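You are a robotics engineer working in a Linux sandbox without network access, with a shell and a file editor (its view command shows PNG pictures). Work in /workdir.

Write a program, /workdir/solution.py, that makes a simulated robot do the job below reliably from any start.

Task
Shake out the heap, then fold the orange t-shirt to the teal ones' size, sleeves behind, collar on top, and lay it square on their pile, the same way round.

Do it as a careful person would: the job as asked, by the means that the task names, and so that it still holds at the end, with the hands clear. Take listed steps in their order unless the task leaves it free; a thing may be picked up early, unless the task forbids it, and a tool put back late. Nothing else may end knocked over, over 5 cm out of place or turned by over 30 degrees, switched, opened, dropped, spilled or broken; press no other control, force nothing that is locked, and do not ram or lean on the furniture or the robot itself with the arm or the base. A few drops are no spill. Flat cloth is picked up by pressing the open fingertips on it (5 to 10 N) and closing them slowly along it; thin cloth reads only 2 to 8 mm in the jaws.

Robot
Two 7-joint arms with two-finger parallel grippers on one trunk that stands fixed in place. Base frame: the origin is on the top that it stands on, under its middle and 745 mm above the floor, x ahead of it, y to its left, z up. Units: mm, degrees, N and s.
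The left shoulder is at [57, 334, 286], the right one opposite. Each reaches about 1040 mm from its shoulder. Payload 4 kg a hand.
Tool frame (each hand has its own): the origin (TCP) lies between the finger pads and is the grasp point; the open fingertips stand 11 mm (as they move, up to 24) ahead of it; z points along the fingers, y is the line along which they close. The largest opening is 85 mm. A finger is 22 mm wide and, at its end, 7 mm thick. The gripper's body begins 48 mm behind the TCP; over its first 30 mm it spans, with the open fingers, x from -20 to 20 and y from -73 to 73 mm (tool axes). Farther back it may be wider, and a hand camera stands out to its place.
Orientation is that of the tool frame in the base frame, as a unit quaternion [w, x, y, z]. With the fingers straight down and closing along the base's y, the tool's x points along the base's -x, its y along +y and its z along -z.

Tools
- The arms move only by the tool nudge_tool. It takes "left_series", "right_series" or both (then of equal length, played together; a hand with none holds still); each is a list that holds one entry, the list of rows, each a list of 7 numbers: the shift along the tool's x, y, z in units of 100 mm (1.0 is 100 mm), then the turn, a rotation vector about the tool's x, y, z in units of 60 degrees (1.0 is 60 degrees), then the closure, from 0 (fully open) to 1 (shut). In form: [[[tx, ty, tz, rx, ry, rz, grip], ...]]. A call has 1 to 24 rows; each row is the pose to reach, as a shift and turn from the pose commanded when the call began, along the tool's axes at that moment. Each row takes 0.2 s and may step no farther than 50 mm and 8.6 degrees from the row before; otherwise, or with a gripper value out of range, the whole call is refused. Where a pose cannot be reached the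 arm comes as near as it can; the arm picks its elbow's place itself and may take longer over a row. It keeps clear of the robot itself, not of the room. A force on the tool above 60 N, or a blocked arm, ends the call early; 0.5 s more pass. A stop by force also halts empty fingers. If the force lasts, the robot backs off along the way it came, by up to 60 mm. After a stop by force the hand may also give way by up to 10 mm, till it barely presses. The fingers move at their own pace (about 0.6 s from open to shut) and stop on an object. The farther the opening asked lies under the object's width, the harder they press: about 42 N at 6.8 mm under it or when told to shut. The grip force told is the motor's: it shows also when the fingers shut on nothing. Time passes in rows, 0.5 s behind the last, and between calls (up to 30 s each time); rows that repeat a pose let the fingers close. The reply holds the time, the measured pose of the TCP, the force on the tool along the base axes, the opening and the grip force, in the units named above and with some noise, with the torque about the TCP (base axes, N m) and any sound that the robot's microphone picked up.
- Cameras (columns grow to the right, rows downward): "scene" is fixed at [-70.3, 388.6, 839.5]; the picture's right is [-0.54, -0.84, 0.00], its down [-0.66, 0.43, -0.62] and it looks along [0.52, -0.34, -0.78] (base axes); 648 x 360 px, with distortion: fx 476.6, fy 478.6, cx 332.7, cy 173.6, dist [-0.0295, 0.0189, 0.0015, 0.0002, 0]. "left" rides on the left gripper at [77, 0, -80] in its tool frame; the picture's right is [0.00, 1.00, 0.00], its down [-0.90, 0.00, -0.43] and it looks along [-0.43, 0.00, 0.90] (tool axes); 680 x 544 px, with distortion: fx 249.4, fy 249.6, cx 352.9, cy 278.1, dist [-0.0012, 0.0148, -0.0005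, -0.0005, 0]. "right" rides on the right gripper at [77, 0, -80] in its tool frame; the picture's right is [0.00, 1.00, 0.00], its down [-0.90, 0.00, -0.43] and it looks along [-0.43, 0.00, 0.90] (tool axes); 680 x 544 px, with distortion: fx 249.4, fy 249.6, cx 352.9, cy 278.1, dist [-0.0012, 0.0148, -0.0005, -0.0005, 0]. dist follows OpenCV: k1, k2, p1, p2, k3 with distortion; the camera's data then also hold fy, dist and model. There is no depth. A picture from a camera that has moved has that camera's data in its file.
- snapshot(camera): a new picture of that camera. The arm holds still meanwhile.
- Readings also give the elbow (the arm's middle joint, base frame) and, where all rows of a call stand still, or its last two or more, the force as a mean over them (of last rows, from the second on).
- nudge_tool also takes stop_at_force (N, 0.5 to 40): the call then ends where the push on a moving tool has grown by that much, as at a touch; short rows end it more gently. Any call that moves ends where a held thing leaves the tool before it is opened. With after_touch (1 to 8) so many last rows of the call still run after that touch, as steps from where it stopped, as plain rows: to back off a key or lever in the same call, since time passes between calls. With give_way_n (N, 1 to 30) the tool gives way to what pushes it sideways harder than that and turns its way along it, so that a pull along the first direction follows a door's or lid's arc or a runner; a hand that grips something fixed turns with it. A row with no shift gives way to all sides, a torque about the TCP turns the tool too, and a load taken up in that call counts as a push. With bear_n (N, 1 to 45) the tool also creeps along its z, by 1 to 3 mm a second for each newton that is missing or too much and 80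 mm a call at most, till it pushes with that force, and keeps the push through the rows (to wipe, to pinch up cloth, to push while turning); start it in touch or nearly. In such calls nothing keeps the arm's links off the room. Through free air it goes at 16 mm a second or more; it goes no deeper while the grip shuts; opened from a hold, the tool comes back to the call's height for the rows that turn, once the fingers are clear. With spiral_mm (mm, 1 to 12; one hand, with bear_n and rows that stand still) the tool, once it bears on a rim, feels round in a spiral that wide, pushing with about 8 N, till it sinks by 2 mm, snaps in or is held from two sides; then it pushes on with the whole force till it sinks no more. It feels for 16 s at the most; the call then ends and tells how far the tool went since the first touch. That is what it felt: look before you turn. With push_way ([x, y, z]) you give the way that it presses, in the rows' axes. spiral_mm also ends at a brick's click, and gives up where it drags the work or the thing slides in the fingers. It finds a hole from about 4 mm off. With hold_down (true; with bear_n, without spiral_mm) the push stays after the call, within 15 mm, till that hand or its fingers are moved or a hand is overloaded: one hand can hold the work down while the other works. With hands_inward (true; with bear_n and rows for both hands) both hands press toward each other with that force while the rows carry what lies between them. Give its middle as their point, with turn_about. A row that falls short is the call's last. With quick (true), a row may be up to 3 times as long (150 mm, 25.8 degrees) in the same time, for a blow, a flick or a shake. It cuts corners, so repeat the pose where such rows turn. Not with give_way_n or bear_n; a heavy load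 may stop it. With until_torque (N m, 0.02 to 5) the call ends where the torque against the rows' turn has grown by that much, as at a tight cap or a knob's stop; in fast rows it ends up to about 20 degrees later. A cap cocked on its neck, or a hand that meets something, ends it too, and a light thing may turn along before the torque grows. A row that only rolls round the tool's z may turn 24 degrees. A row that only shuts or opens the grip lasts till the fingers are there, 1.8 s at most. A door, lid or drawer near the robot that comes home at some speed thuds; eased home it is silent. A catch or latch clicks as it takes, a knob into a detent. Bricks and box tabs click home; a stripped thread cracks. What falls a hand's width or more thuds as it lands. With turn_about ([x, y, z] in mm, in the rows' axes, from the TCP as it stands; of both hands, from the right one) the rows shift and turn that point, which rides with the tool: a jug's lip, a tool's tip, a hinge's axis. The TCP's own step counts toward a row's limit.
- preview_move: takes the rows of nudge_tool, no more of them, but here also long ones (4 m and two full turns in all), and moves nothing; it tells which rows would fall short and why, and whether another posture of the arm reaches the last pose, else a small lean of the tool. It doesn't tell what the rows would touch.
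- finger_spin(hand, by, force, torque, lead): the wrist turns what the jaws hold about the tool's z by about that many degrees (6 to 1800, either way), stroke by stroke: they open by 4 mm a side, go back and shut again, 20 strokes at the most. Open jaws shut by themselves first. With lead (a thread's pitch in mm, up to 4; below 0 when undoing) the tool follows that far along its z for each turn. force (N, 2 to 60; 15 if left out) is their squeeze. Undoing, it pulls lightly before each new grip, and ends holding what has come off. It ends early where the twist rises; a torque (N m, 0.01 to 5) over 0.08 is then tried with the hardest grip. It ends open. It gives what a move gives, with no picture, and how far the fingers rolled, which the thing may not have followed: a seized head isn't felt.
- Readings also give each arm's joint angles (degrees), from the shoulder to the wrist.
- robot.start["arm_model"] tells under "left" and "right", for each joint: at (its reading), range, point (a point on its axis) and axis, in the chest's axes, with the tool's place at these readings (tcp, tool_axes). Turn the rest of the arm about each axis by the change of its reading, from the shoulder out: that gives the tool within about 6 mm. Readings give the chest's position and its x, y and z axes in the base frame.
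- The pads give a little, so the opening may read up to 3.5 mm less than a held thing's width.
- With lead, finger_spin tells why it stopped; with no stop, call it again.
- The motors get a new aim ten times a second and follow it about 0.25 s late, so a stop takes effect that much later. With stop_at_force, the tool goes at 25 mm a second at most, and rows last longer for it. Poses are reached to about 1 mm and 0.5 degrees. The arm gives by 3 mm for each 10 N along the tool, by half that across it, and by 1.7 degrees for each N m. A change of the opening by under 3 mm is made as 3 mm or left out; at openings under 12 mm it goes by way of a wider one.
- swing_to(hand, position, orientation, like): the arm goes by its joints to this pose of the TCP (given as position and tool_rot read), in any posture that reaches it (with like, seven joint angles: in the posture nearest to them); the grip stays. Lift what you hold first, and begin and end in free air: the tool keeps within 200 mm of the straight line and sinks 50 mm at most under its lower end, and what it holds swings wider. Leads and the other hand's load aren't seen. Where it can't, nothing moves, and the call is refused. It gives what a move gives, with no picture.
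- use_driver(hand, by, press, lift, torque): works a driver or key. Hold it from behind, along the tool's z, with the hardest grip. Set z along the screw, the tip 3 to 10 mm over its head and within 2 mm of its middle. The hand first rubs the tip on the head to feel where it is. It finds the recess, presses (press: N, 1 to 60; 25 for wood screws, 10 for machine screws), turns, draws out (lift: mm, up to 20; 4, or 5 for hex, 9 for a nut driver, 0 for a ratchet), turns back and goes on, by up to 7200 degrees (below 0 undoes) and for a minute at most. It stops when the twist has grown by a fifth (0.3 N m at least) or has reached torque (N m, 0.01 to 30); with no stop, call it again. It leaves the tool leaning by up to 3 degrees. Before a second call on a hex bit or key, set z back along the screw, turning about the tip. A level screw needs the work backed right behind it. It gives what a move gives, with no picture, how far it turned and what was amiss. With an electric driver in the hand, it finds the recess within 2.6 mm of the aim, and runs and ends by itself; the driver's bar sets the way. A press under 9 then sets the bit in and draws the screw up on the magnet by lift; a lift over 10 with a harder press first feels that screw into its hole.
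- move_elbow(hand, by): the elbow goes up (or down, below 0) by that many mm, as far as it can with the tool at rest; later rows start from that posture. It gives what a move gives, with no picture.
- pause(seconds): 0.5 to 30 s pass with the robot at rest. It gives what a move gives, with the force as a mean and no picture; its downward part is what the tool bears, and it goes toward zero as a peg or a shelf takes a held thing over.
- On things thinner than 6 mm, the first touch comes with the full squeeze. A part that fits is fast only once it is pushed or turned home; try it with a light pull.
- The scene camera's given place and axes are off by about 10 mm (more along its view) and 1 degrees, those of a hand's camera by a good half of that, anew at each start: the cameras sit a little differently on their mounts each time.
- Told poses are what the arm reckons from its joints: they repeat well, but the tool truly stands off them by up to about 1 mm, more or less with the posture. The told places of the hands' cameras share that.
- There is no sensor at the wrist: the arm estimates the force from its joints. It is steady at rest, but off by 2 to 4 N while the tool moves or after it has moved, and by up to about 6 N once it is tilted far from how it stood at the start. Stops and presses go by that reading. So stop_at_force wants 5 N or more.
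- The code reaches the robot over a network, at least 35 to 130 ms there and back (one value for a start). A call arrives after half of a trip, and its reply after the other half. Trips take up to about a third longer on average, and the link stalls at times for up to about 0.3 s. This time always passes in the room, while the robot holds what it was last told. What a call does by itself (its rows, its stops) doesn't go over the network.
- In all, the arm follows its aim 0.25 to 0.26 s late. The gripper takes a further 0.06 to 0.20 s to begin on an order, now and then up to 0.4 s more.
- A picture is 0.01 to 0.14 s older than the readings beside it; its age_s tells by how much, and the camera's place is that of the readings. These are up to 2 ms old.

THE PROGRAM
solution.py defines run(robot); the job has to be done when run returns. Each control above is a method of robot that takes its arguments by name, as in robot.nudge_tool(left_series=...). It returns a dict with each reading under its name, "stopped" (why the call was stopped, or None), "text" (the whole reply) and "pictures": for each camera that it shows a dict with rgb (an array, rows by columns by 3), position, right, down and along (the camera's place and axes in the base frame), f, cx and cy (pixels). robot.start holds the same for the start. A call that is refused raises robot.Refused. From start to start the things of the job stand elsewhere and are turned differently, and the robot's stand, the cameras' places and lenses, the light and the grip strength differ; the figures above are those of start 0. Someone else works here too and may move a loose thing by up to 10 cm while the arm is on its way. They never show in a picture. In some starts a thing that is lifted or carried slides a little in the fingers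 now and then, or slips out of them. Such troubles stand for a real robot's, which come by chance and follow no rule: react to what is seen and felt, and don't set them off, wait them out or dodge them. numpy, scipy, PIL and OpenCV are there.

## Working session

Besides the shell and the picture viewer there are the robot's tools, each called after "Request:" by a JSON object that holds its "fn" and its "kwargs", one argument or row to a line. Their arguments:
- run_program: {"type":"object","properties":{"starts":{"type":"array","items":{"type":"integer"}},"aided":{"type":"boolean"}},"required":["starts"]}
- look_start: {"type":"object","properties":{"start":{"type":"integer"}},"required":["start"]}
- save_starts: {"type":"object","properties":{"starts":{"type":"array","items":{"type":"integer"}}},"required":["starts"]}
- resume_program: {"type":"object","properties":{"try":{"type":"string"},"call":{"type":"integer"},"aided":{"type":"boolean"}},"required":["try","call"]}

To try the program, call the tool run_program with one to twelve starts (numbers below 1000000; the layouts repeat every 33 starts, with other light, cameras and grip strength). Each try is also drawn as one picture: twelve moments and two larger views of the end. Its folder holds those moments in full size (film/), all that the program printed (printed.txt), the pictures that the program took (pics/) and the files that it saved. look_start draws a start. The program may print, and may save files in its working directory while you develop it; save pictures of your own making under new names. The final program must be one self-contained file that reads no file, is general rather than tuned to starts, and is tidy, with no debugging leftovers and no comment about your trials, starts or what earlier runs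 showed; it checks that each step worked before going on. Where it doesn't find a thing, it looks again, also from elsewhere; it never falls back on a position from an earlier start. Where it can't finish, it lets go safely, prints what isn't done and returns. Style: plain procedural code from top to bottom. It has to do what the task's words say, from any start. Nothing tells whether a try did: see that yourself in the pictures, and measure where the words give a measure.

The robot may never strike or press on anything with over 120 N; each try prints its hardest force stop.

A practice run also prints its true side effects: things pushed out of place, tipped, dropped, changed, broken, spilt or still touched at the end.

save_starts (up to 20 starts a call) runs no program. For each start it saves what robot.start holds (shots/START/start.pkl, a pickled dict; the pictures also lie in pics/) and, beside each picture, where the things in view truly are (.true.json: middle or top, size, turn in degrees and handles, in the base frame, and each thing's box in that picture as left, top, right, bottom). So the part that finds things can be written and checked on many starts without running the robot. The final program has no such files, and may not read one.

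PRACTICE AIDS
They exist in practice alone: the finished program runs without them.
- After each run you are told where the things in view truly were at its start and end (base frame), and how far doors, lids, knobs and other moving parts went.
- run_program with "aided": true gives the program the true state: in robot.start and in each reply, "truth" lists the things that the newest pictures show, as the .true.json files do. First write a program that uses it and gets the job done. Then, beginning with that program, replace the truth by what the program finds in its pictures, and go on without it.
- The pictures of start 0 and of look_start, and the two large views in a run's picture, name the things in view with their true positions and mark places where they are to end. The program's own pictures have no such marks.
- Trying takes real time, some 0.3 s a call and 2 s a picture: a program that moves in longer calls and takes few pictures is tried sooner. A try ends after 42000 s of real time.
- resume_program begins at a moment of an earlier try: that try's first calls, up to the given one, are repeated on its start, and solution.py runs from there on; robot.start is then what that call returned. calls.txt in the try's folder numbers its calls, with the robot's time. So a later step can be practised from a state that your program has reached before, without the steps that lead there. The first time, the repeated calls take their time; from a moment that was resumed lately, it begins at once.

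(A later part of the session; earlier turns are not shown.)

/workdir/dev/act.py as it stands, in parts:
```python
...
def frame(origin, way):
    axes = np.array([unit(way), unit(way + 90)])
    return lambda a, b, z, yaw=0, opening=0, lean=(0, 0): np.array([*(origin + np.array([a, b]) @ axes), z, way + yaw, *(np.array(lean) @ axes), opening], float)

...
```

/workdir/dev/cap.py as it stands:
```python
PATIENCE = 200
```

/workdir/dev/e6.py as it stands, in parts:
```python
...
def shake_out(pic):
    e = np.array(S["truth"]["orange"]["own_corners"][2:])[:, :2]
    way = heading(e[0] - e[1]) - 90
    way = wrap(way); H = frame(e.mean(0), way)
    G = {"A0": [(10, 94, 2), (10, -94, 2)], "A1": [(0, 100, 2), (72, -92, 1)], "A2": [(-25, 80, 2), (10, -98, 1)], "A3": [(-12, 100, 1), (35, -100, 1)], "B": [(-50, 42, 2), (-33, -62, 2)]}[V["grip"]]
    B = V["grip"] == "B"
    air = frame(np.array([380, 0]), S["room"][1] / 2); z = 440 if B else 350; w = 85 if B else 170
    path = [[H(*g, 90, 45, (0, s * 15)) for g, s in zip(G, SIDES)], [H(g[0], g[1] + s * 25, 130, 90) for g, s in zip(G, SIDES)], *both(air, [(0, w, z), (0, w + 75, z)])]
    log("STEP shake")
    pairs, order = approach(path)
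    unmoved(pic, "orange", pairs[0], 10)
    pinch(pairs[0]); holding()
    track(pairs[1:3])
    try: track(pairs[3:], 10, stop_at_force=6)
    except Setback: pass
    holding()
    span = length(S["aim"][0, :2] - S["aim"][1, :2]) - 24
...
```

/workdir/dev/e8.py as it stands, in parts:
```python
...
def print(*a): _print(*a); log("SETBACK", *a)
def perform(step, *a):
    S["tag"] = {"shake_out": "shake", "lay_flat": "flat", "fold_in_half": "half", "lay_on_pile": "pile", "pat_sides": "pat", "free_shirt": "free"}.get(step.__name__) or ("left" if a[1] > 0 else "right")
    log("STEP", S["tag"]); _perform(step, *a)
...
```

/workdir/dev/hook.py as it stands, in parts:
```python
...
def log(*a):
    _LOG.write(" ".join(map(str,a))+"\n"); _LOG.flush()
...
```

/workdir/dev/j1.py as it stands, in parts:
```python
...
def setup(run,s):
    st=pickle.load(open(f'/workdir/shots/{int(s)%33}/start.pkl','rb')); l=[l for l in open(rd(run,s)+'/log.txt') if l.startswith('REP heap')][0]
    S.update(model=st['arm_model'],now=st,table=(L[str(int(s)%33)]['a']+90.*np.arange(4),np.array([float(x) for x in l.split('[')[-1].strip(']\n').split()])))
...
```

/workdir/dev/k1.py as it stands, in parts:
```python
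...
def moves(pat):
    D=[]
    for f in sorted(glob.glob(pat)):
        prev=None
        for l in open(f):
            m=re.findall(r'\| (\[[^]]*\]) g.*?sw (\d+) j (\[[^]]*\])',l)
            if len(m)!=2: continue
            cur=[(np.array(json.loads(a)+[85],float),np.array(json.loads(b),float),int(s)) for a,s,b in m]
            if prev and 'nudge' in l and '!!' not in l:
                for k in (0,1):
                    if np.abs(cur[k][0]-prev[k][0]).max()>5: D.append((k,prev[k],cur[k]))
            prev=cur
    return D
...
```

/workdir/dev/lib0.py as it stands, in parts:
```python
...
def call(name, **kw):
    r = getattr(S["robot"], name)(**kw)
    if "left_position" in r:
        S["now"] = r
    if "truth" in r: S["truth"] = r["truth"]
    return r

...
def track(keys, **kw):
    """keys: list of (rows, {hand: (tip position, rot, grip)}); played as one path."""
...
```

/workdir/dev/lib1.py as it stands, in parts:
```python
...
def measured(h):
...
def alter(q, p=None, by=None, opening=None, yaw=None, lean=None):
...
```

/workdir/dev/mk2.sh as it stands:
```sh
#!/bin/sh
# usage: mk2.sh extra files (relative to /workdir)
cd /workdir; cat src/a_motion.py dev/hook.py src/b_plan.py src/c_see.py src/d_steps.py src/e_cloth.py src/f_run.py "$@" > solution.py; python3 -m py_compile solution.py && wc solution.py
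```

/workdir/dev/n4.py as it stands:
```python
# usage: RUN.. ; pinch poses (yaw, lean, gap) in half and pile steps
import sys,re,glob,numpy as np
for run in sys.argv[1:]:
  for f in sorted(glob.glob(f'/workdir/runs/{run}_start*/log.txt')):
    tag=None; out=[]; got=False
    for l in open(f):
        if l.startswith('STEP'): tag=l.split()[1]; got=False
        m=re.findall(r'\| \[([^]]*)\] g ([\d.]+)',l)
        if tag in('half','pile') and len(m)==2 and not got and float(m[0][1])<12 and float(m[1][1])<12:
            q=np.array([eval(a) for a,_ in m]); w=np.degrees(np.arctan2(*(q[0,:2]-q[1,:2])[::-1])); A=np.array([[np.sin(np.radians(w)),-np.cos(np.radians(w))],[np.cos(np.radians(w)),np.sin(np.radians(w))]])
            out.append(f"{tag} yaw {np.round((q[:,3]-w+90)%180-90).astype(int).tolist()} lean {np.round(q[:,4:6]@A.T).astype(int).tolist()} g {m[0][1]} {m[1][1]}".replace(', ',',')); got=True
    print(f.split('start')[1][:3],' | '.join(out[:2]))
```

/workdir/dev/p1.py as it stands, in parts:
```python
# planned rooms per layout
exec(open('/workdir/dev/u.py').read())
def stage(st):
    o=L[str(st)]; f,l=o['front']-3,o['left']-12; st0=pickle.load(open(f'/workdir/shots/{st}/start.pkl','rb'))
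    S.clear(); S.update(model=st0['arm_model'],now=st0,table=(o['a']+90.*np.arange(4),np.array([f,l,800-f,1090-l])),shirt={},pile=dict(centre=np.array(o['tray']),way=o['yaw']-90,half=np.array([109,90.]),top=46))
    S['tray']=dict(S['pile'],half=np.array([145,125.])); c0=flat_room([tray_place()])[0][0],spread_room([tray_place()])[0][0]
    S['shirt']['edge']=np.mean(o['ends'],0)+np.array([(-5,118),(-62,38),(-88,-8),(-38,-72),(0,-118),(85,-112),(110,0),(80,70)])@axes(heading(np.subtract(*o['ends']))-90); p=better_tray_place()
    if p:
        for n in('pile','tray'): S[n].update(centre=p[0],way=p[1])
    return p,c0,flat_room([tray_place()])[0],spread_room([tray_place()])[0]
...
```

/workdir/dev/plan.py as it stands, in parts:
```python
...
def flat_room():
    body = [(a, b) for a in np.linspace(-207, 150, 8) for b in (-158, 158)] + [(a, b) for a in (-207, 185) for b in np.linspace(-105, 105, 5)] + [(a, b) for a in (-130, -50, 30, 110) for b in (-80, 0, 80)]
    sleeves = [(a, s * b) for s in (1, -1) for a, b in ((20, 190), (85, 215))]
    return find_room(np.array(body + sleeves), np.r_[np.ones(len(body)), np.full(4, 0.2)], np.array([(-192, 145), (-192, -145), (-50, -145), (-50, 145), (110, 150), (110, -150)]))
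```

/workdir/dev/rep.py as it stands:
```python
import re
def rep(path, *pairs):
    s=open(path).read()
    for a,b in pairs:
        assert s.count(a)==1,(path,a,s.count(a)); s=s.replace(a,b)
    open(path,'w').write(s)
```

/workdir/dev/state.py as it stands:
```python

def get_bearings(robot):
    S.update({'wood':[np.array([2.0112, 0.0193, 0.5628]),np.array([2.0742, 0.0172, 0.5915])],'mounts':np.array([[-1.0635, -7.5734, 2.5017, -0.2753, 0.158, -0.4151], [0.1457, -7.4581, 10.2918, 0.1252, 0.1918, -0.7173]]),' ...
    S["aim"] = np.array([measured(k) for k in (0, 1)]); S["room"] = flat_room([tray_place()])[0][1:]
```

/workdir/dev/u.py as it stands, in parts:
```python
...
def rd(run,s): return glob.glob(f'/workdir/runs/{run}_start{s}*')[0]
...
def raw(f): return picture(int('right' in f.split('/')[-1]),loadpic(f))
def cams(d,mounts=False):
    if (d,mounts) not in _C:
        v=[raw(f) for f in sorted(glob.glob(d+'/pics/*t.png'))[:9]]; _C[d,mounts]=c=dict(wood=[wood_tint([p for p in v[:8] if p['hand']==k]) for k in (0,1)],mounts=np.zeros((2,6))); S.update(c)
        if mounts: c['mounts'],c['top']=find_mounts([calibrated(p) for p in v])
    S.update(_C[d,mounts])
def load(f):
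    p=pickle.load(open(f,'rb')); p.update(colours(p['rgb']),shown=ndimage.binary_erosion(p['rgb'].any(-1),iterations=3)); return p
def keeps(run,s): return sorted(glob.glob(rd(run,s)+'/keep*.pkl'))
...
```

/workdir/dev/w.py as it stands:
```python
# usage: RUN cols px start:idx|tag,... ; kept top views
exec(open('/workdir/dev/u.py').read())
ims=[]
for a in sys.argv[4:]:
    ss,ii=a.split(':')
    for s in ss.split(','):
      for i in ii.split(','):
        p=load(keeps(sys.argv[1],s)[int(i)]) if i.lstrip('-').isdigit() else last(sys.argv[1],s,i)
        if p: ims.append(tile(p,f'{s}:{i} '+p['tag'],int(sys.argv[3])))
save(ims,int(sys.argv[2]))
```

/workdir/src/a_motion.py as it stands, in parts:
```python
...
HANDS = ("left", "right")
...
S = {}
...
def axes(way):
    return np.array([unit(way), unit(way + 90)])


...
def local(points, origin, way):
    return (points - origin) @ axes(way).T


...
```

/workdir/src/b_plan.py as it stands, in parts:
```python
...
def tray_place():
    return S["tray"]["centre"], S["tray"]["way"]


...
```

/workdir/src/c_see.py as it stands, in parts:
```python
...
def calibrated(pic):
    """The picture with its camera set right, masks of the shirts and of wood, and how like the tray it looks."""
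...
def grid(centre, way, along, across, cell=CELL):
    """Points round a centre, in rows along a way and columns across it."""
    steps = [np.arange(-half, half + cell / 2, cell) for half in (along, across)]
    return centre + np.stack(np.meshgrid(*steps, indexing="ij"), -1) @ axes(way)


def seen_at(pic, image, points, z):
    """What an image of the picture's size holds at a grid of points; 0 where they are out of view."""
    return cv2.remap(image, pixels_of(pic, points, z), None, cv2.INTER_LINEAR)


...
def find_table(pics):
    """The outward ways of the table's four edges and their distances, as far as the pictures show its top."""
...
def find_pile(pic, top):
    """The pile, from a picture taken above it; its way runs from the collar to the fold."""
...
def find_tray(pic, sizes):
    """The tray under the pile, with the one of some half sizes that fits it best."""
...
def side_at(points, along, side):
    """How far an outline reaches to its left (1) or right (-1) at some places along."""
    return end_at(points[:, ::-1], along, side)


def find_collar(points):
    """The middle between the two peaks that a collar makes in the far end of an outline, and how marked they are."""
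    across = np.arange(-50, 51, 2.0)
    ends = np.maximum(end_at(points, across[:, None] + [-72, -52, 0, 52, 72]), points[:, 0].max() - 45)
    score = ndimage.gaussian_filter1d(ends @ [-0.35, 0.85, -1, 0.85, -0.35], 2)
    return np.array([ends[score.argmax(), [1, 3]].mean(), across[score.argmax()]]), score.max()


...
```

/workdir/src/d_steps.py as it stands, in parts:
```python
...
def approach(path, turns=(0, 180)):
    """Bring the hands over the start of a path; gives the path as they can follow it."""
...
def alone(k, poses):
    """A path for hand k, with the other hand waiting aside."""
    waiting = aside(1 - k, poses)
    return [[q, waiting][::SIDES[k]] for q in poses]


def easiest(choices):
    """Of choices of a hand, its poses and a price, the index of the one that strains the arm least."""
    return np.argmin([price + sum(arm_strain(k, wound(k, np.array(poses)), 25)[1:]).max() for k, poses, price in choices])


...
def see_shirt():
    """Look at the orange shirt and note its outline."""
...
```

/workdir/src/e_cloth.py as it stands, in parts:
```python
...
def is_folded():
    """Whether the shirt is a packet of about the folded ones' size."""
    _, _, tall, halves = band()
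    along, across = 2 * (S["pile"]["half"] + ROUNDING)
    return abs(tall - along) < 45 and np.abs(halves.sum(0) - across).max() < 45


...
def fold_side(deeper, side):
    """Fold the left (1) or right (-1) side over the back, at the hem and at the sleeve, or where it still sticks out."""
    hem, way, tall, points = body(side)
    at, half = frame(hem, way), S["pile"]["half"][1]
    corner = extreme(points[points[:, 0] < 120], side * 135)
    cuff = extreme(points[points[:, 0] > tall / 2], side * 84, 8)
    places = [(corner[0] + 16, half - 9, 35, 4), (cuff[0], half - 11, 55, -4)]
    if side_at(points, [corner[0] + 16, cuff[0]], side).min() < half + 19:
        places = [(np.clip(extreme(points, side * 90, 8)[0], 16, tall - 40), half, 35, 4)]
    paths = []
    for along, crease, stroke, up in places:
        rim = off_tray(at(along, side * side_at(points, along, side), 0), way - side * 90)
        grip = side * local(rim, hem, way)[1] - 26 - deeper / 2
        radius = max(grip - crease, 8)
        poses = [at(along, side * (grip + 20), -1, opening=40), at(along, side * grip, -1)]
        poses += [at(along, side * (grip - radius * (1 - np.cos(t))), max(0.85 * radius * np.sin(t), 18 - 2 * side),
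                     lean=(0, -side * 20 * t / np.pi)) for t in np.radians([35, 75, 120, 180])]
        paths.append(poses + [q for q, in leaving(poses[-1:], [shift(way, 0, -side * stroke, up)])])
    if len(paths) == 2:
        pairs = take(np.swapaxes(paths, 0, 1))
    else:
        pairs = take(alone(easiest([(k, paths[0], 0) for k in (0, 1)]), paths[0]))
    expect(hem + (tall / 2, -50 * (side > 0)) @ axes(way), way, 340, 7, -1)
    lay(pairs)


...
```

```bash
cd /workdir
cat > dev/res.py <<'E'
# usage: RUN:start:keepidx ... -> dev/state.py (get_bearings override for resume; picks the state by the hands' place)
exec(open('/workdir/dev/u.py').read())
import re
def lit(v):
    if isinstance(v,np.ndarray): return 'np.array(%s)'%np.round(v.astype(float),4).tolist()
    if isinstance(v,dict): return '{'+','.join('%r:%s'%(k,lit(x)) for k,x in v.items())+'}'
    if isinstance(v,(list,tuple)): return '['+','.join(map(lit,v))+']'
    return repr(v.item() if hasattr(v,'item') else v)
out=[]
for a in sys.argv[1:]:
    run_,s,i=a.split(':'); c=f'/workdir/dev/st_{run_}_{s}_{i}.txt'
    if not os.path.exists(c):
        d=rd(run_,s); cams(d,True); fs=sorted(glob.glob(d+'/pics/*t.png'))
        p=load(keeps(run_,s)[int(i)]); views=[calibrated(raw(f)) for f in fs[:9]]
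        st=dict(wood=S['wood'],mounts=S['mounts'],table=find_table(views),pile=p['pile'],shirt=p['shirt'],doubt=False,tag=p['tag'],name=s,ncall=p['n'])
        S['pile']=p0=find_pile(views[-1],p['pile']['top']); t=find_tray(views[-1],[np.array([143.5,124])])
        st['tray']=dict(t,centre=p['pile']['centre']+local(t['centre'],p0['centre'],p0['way'])@axes(p['pile']['way']),way=t['way']+p['pile']['way']-p0['way'])
        st['model']=pickle.load(open(f'/workdir/shots/{int(s)%33}/start.pkl','rb'))['arm_model']
        ls=[l for l in open(d+'/log.txt') if re.match(r'\d+ \w+ t=',l) and int(l.split()[0])<=p['n']]
        st['key']=[eval(x)[:3] for x in re.findall(r'\| (\[[^]]*\])',ls[-1])]
        open(c,'w').write(lit(st))
    out.append(open(c).read()); st=eval(out[-1]); print(a,st['tag'],'call',st['ncall'])
open('/workdir/dev/state.py','w').write('''
def get_bearings(robot):
    S.update(min([%s], key=lambda st: np.abs(np.array(st["key"]) - [robot.start[h + "_position"] for h in HANDS] + (0, 0, 24)).sum()), robot=robot, now=robot.start, start=0)
    S["aim"] = np.array([measured(k) for k in (0, 1)]); S["room"] = flat_room([tray_place()])[0][1:]
    see_shirt()
'''%','.join(out))
E
sed -i '2i import os' dev/res.py; python3 dev/res.py 024:302:7 024:297:5; python3 -c "
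import pickle; m=pickle.load(open('shots/0/start.pkl','rb'))['arm_model']; print(m['left']['range'])"; grep '^11[3-9] \|^12[0-2] ' runs/024_start297/log.txt | grep -o 'j \[[^]]*\]' | paste - - | head -8
```

```text
024:302:7 half call 147
024:297:5 right call 112
[[-175.0, 175.0], [-126.0, 126.0], [-175.0, 175.0], [2.0, 145.0], [-175.0, 175.0], [-117.0, 117.0], [-175.0, 175.0]]
j [5, 15, -14, 89, 4, 82, -20]	j [67, 16, -3, 92, 0, 74, -29]
j [6, 14, -9, 109, 3, 67, -42]	j [76, 20, -6, 102, 3, 57, -42]
j [51, 13, 21, 137, -1, 42, -83]	j [86, 33, -2, 99, 10, 44, -54]
j [61, 35, 24, 142, -10, 20, -110]	j [96, 42, 8, 109, 18, 21, -66]
j [49, 70, 21, 41, -16, 98, -117]	j [7, 33, -18, 124, -14, 23, 34]
j [49, 70, 21, 41, -16, 99, -117]	j [7, 33, -18, 124, -14, 24, 34]
j [47, 62, 21, 35, -18, 107, -120]	j [3, 20, -18, 114, -12, 49, 31]
```

```bash
cd /workdir && cat > dev/x25.py <<'E'
def film(name):
    for cam in ("scene", "left", "right"):
        cv2.imwrite(f"x_{S.setdefault('nf', 0):02d}_{name}_{cam}.png", call("snapshot", camera=cam)["pictures"][cam]["rgb"][..., ::-1])
    S["nf"] += 1
def lay(pairs, halt=0):
    film("pinched")
    if halt:
        track(pairs[:halt - 1]); film("lifted")
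        track(np.linspace(S["aim"], pairs[halt - 1], 4)[1:3]); film("over")
        track(pairs[halt - 1:halt]); film("halt")
        track(pairs[halt:halt + 2]); film("touch"); halt += 2
    else:
        track(pairs[:3]); film("top"); halt = 3
    track(pairs[halt:-2]); film("end")
    track([[alter(q, (0, 0, up), opening=gone[6]) for q, gone in zip(S["aim"], pairs[-2])] for up in (1.5, 3)]); film("open")
    track(pairs[-2:-1]); film("stroke")
    track(np.linspace(pairs[-2], pairs[-1], 4)[1:2]); film("rise")
    track(pairs[-1:])
def do_job(robot):
    get_bearings(robot)
    perform(fold_in_half if S["name"] == "297" else lay_on_pile, 0)
E
sh dev/mk2.sh dev/state.py dev/x25.py dev/e8.py
```

```text
  1482  12729 109787 solution.py
```

Request:
{"fn": "resume_program", "kwargs": {
  "try": "024_start297",
  "call": 112
}}

```text
start 297: the program ran to its end; ended at 234 s after 41 calls; force stops 0; side effects: linen tray was pushed out of place; picture: runs/025_start297/film.png
truly, at the start (base frame, mm): orange t-shirt middle [182.0, 73.0, 31.0], its own corners (two of the hem, then the upper outer ends) [[212.0, 56.0, 8.0], [200.0, 80.0, 1.0], [209.0, 173.0, 1.0], [125.0, -13.0, 2.0]], the middle of its top edge [141.0, 95.0, 2.0], 21% lying open; folded teal t-shirt middle [468.0, 211.0, 36.0], turned 71.0 degrees; folded teal t-shirt middle [474.0, 220.0, 15.0], turned 69.0 degrees; linen tray middle [471.0, 215.0, 6.0], turned 70.0 degrees
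truly, at the end (base frame, mm): orange t-shirt middle [362.0, -21.0, 16.0], its own corners (two of the hem, then the upper outer ends) [[419.0, -140.0, 4.0], [452.0, -79.0, 29.0], [371.0, -50.0, 19.0], [368.0, 5.0, 29.0]], the middle of its top edge [421.0, -110.0, 2.0], 25% lying open
```

Request:
{"fn": "resume_program", "kwargs": {
  "try": "024_start302",
  "call": 147
}}

```text
start 302: the program ran to its end; ended at 282 s after 55 calls; force stops 0; side effects: linen tray was pushed out of place; picture: runs/026_start302/film.png
truly, at the start (base frame, mm): orange t-shirt middle [133.0, -128.0, 31.0], its own corners (two of the hem, then the upper outer ends) [[160.0, -148.0, 8.0], [151.0, -123.0, 1.0], [172.0, -31.0, 1.0], [66.0, -206.0, 2.0]], the middle of its top edge [94.0, -101.0, 2.0], 21% lying open; folded teal t-shirt middle [434.0, 108.0, 36.0], turned 73.0 degrees; folded teal t-shirt middle [440.0, 118.0, 15.0], turned 70.0 degrees; linen tray middle [436.0, 113.0, 6.0], turned 72.0 degrees
truly, at the end (base frame, mm): orange t-shirt middle [359.0, 355.0, 63.0], its own corners (two of the hem, then the upper outer ends) [[278.0, 376.0, 50.0], [330.0, 426.0, 53.0], [351.0, 330.0, 75.0], [363.0, 406.0, 56.0]], the middle of its top edge [250.0, 411.0, 48.0], 25% lying open; folded teal t-shirt middle [347.0, 363.0, 36.0], turned 50.0 degrees; folded teal t-shirt middle [349.0, 368.0, 15.0], turned 48.0 degrees; linen tray middle [351.0, 366.0, 6.0], turned 49.0 degrees
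```

```bash
cd /workdir; grep -h REP runs/025_start297/log.txt runs/026_start302/log.txt | cut -c1-200; cat > dev/f.py <<'E'
# usage: dir cols width pattern... ; contact sheet of x_ pictures
import sys,glob,cv2,numpy as np
d=glob.glob('/workdir/runs/'+sys.argv[1]+'*')[0]; c,w=int(sys.argv[2]),int(sys.argv[3]); ims=[]
for p in sys.argv[4:]:
    for f in sorted(glob.glob(f'{d}/x_{p}.png')):
        im=cv2.imread(f)
        if 'scene' not in f: im=im[120:500,60:640]
        im=cv2.resize(im,(w,w*6//10),interpolation=cv2.INTER_AREA); cv2.putText(im,f.split('x_')[-1][:-4],(3,14),0,.5,(255,255,255)); ims.append(im)
while len(ims)%c: ims.append(0*ims[0])
cv2.imwrite('/workdir/pics/v.png',np.vstack([np.hstack(ims[i:i+c]) for i in range(0,len(ims),c)]))
E
python3 dev/f.py 025_start297 6 260 '*scene' '*left' '*right'
```

```text
REP right t 206 cov 1.97 tall 435 edge 12 [86.0, 89.0, 89.0, 89.0, 87.0] [85.0, 83.0, 80.0, 78.0, 82.0]
REP half t 234 cov 0.97 tall 215 [180.0, 180.0, 178.0, 181.0, 180.0]
REP half t 250 cov 0.94 tall 218 [167.0, 167.0, 168.0, 166.0, 165.0]
REP pile t 282 cov 0.99 tall 232 [147.0, 178.0, 181.0, 169.0, 162.0] beyond [[-4.0, 9.0], [1.0, 1.0]] 8.2 True True collar [112.0, 6.0]
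```

View /workdir/pics/v.png

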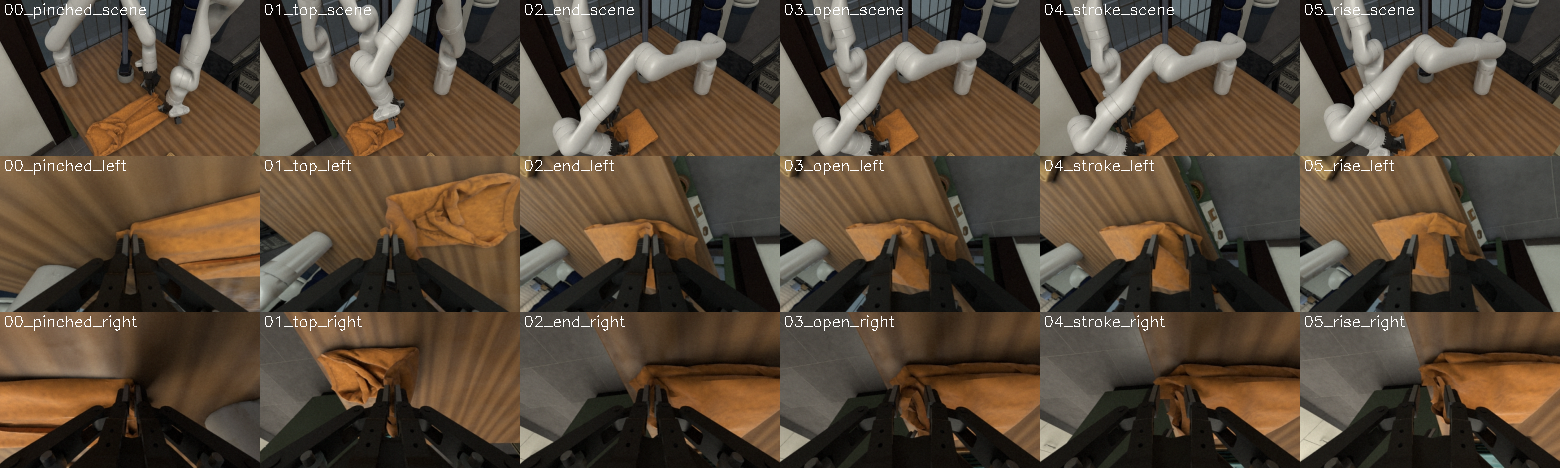

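```bash
cd /workdir && python3 dev/f.py 026_start302 5 310 '0[1-5]*scene' '0[1-5]*left' '0[1-5]*right'
```

```text
(no output)
```

View /workdir/pics/v.png

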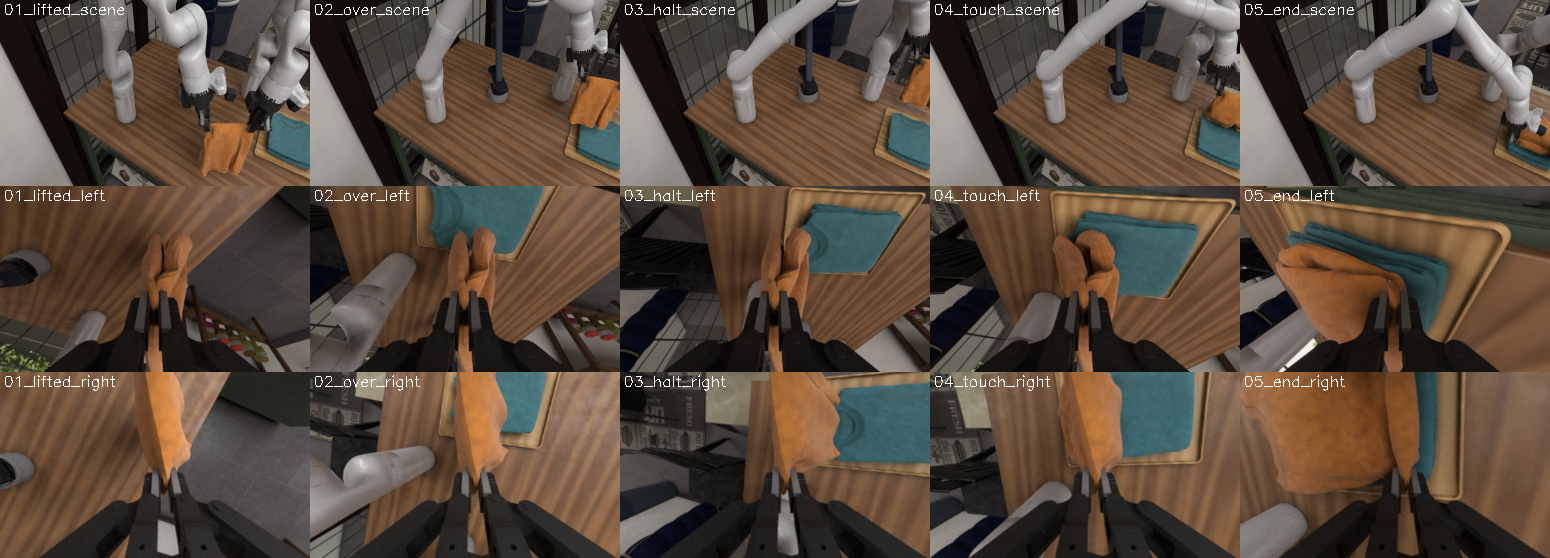

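```bash
cd /workdir; cat > dev/x27.py <<'E'
def collar_off():
    pile = S["pile"]
    return -find_collar(local(S["shirt"]["edge"], pile["centre"], pile["way"] + 180))[0][1]
def roll_top(deeper, mode):
    pile = S["pile"]; at = frame(pile["centre"], pile["way"]); off = collar_off(); s = np.sign(off); top = pile["top"] + 9
    log("REP collar off", off)
    if mode == 0:
        out = side_at(local(S["shirt"]["edge"], pile["centre"], pile["way"]), -65, s) + 16
        poses = [at(-65, s * b, z, 90, 40) for b, z in ((out, top + 5), (out - 16 - abs(off), top + 5), (out - 16 - abs(off), 150))]
    else:
        poses = [at(-55, s * b, z, 90, 50) for b, z in ((abs(off) + 25, top + mode), (15, top + mode), (15, 150))]
    pairs = approach(alone(easiest([(k, poses, 0) for k in (0, 1)]), poses), (0, 180) if 0 else (0,))
    track(pairs[:1], 22); track(pairs[1:2], 8); track(pairs[2:])
    see_shirt(); log("REP collar off", collar_off())
def do_job(robot):
    get_bearings(robot)
    perform(lay_on_pile, 0)
    roll_top(0, 0)
    roll_top(0, 9)
    roll_top(0, 4)
E
sh dev/mk2.sh dev/state.py dev/x27.py dev/e8.py
cat > dev/m2.py <<'E'
exec(open('/workdir/dev/u.py').read())
import re
for s in sys.argv[2:]:
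    d=rd(sys.argv[1],s); cams(d,True); L_=open(d+'/log.txt').read().split('\n'); i=L_.index('STEP shake'); n0=sum(' snapshot ' in l for l in L_[:i])
    fs=sorted(glob.glob(d+'/pics/*t.png'))[2:]; j=[k for k in range(i,len(L_)) if ' snapshot ' in L_[k]][0]
    q=[np.array(eval(x)) for x in re.findall(r'\| (\[[^]]*\])',[l for l in L_[:j] if ' t=' in l][-1])]; pic=calibrated(raw(fs[n0-1])); out=[]
    for k in (0,1):
        near=calibrated(raw(fs[n0+k])); pts=grid(q[k][:2],0,70,70)
        then,now,*sh=(seen_at(p,np.uint8(p[n]),pts,10)>0 for n in('orange','shown') for p in(pic,near))
        out+=[[int(ndimage.binary_erosion(m&sh[0]&sh[1],iterations=3).sum()) for m in(then&~now,now&~then)]]
    print(s,out)
E
python3 dev/m2.py 024 314 302 312 319 322 297 305 317
```

```text
  1481  12787 109847 solution.py
314 [[0, 0], [935, 0]]
302 [[0, 0], [0, 431]]
312 [[0, 0], [0, 216]]
319 [[2, 3], [0, 94]]
322 [[0, 0], [30, 59]]
297 [[0, 0], [70, 0]]
305 [[0, 0], [0, 0]]
317 [[0, 0], [2, 0]]
```

Request:
{"fn": "resume_program", "kwargs": {
  "try": "024_start302",
  "call": 147
}}

```text
start 302: the program ran to its end; ended at 332 s after 61 calls; force stops 0; side effects: linen tray was pushed out of place; picture: runs/027_start302/film.png
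truly, at the start (base frame, mm): orange t-shirt middle [133.0, -128.0, 31.0], its own corners (two of the hem, then the upper outer ends) [[160.0, -148.0, 8.0], [151.0, -123.0, 1.0], [172.0, -31.0, 1.0], [66.0, -206.0, 2.0]], the middle of its top edge [94.0, -101.0, 2.0], 21% lying open; folded teal t-shirt middle [434.0, 108.0, 36.0], turned 73.0 degrees; folded teal t-shirt middle [440.0, 118.0, 15.0], turned 70.0 degrees; linen tray middle [436.0, 113.0, 6.0], turned 72.0 degrees
truly, at the end (base frame, mm): orange t-shirt middle [363.0, 359.0, 62.0], its own corners (two of the hem, then the upper outer ends) [[275.0, 393.0, 51.0], [333.0, 443.0, 48.0], [351.0, 337.0, 71.0], [374.0, 400.0, 57.0]], the middle of its top edge [258.0, 423.0, 48.0], 24% lying open; folded teal t-shirt middle [347.0, 363.0, 36.0], turned 50.0 degrees; folded teal t-shirt middle [349.0, 368.0, 15.0], turned 48.0 degrees; linen tray middle [351.0, 366.0, 6.0], turned 49.0 degrees
```

```bash
cd /workdir && grep -h 'REP' runs/027_start302/log.txt | cut -c1-170; python3 dev/w.py 027 4 300 302:1,2,3,4
```

```text
REP half t 250 cov 0.95 tall 219 [167.0, 167.0, 169.0, 167.0, 165.0]
REP pile t 278 cov 1.00 tall 227 [158.0, 189.0, 179.0, 170.0, 163.0] beyond [[0.0, 3.0], [-3.0, 10.0]] 8.6 True True collar [113.0, 4.0]
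REP collar off -28.0
REP pile t 299 cov 0.99 tall 230 [151.0, 185.0, 180.0, 171.0, 164.0] beyond [[-0.0, 4.0], [-3.0, 5.0]] 6.1 True True collar [110.0, 6.0]
REP collar off -22.0
REP collar off -22.0
REP pile t 321 cov 0.95 tall 232 [141.0, 171.0, 172.0, 164.0, 162.0] beyond [[-2.0, 6.0], [-0.0, -11.0]] 3.3 True True collar [108.0, 10.0]
REP collar off -14.0
REP collar off -14.0
REP pile t 331 cov 0.93 tall 234 [134.0, 164.0, 171.0, 164.0, 160.0] beyond [[-3.0, 8.0], [-0.0, -12.0]] 1.7 True True collar [105.0, 10.0]
REP collar off -8.0
```

View /workdir/pics/v.png

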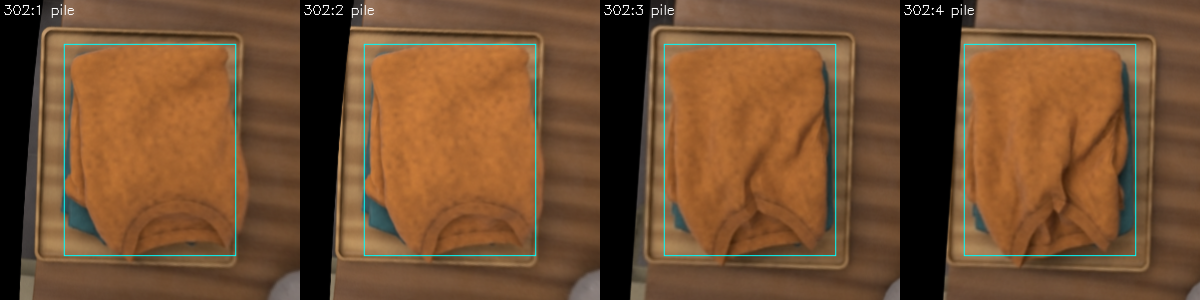

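```bash
cd /workdir && python3 - <<'E'
exec(open('/workdir/dev/rep.py').read())
rep('dev/x27.py',("((abs(off) + 25, top + mode), (15, top + mode), (15, 150))","((abs(off) - 52, top + mode), (-70, top + mode), (-75, 150))"),("    roll_top(0, 0)\n",""),("roll_top(0, 9)","roll_top(0, 7)"),("roll_top(0, 4)","roll_top(0, 3)"))
E
sh dev/mk2.sh dev/state.py dev/x27.py dev/e8.py
```

```text
  1480  12785 109830 solution.py
```

Request:
{"fn": "resume_program", "kwargs": {
  "try": "024_start302",
  "call": 147
}}

```text
start 302: the program ran to its end; ended at 332 s after 57 calls; force stops 0; side effects: linen tray was pushed out of place; picture: runs/028_start302/film.png
truly, at the start (base frame, mm): orange t-shirt middle [133.0, -128.0, 31.0], its own corners (two of the hem, then the upper outer ends) [[160.0, -148.0, 8.0], [151.0, -123.0, 1.0], [172.0, -31.0, 1.0], [66.0, -206.0, 2.0]], the middle of its top edge [94.0, -101.0, 2.0], 21% lying open; folded teal t-shirt middle [434.0, 108.0, 36.0], turned 73.0 degrees; folded teal t-shirt middle [440.0, 118.0, 15.0], turned 70.0 degrees; linen tray middle [436.0, 113.0, 6.0], turned 72.0 degrees
truly, at the end (base frame, mm): orange t-shirt middle [362.0, 363.0, 61.0], its own corners (two of the hem, then the upper outer ends) [[276.0, 394.0, 49.0], [337.0, 448.0, 49.0], [349.0, 340.0, 69.0], [380.0, 399.0, 61.0]], the middle of its top edge [255.0, 435.0, 48.0], 27% lying open; folded teal t-shirt middle [347.0, 363.0, 36.0], turned 50.0 degrees; folded teal t-shirt middle [349.0, 368.0, 15.0], turned 48.0 degrees; linen tray middle [351.0, 366.0, 6.0], turned 49.0 degrees
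```

```bash
cd /workdir && grep -h 'REP' runs/028_start302/log.txt | cut -c1-170 | tail -7; python3 dev/w.py 028 3 300 302:1,2,3
```

```text
REP pile t 276 cov 1.02 tall 236 [145.0, 182.0, 182.0, 178.0, 161.0] beyond [[1.0, 9.0], [2.0, -4.0]] 6.1 True True collar [115.0, 8.0]
REP collar off -18.0
REP pile t 297 cov 1.01 tall 236 [157.0, 172.0, 178.0, 164.0, 161.0] beyond [[-5.0, 13.0], [13.0, -18.0]] 2.0 True True collar [116.0, 6.0]
REP collar off 2.0
REP collar off 2.0
REP pile t 332 cov 1.07 tall 241 [147.0, 187.0, 187.0, 184.0, 171.0] beyond [[-2.0, 15.0], [14.0, -7.0]] 0.9 True True collar [113.0, 4.0]
REP collar off -0.0
```

View /workdir/pics/v.png

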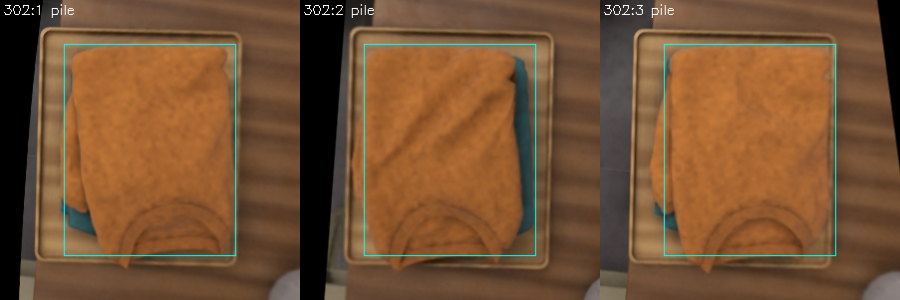

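```bash
cd /workdir && python3 - <<'E'
exec(open('/workdir/dev/rep.py').read())
rep('src/e_cloth.py',('(corner[0] + 16, half - 9, 35, 4), (cuff[0], half - 11, 55, -4)','(corner[0] + 16, half - 7, 35, 4), (cuff[0], half - 8, 55, -4)'),
('    return abs(tall - along) < 45 and np.abs(halves.sum(0) - across).max() < 45','    return -45 < tall - along < 60 and abs(halves.sum(0).max() - across) < 50'))
E
sh dev/mk2.sh dev/e8.py dev/cap.py; mkdir -p old/029 && cp src/*.py old/029/
```

```text
 1457  9195 68397 solution.py
```

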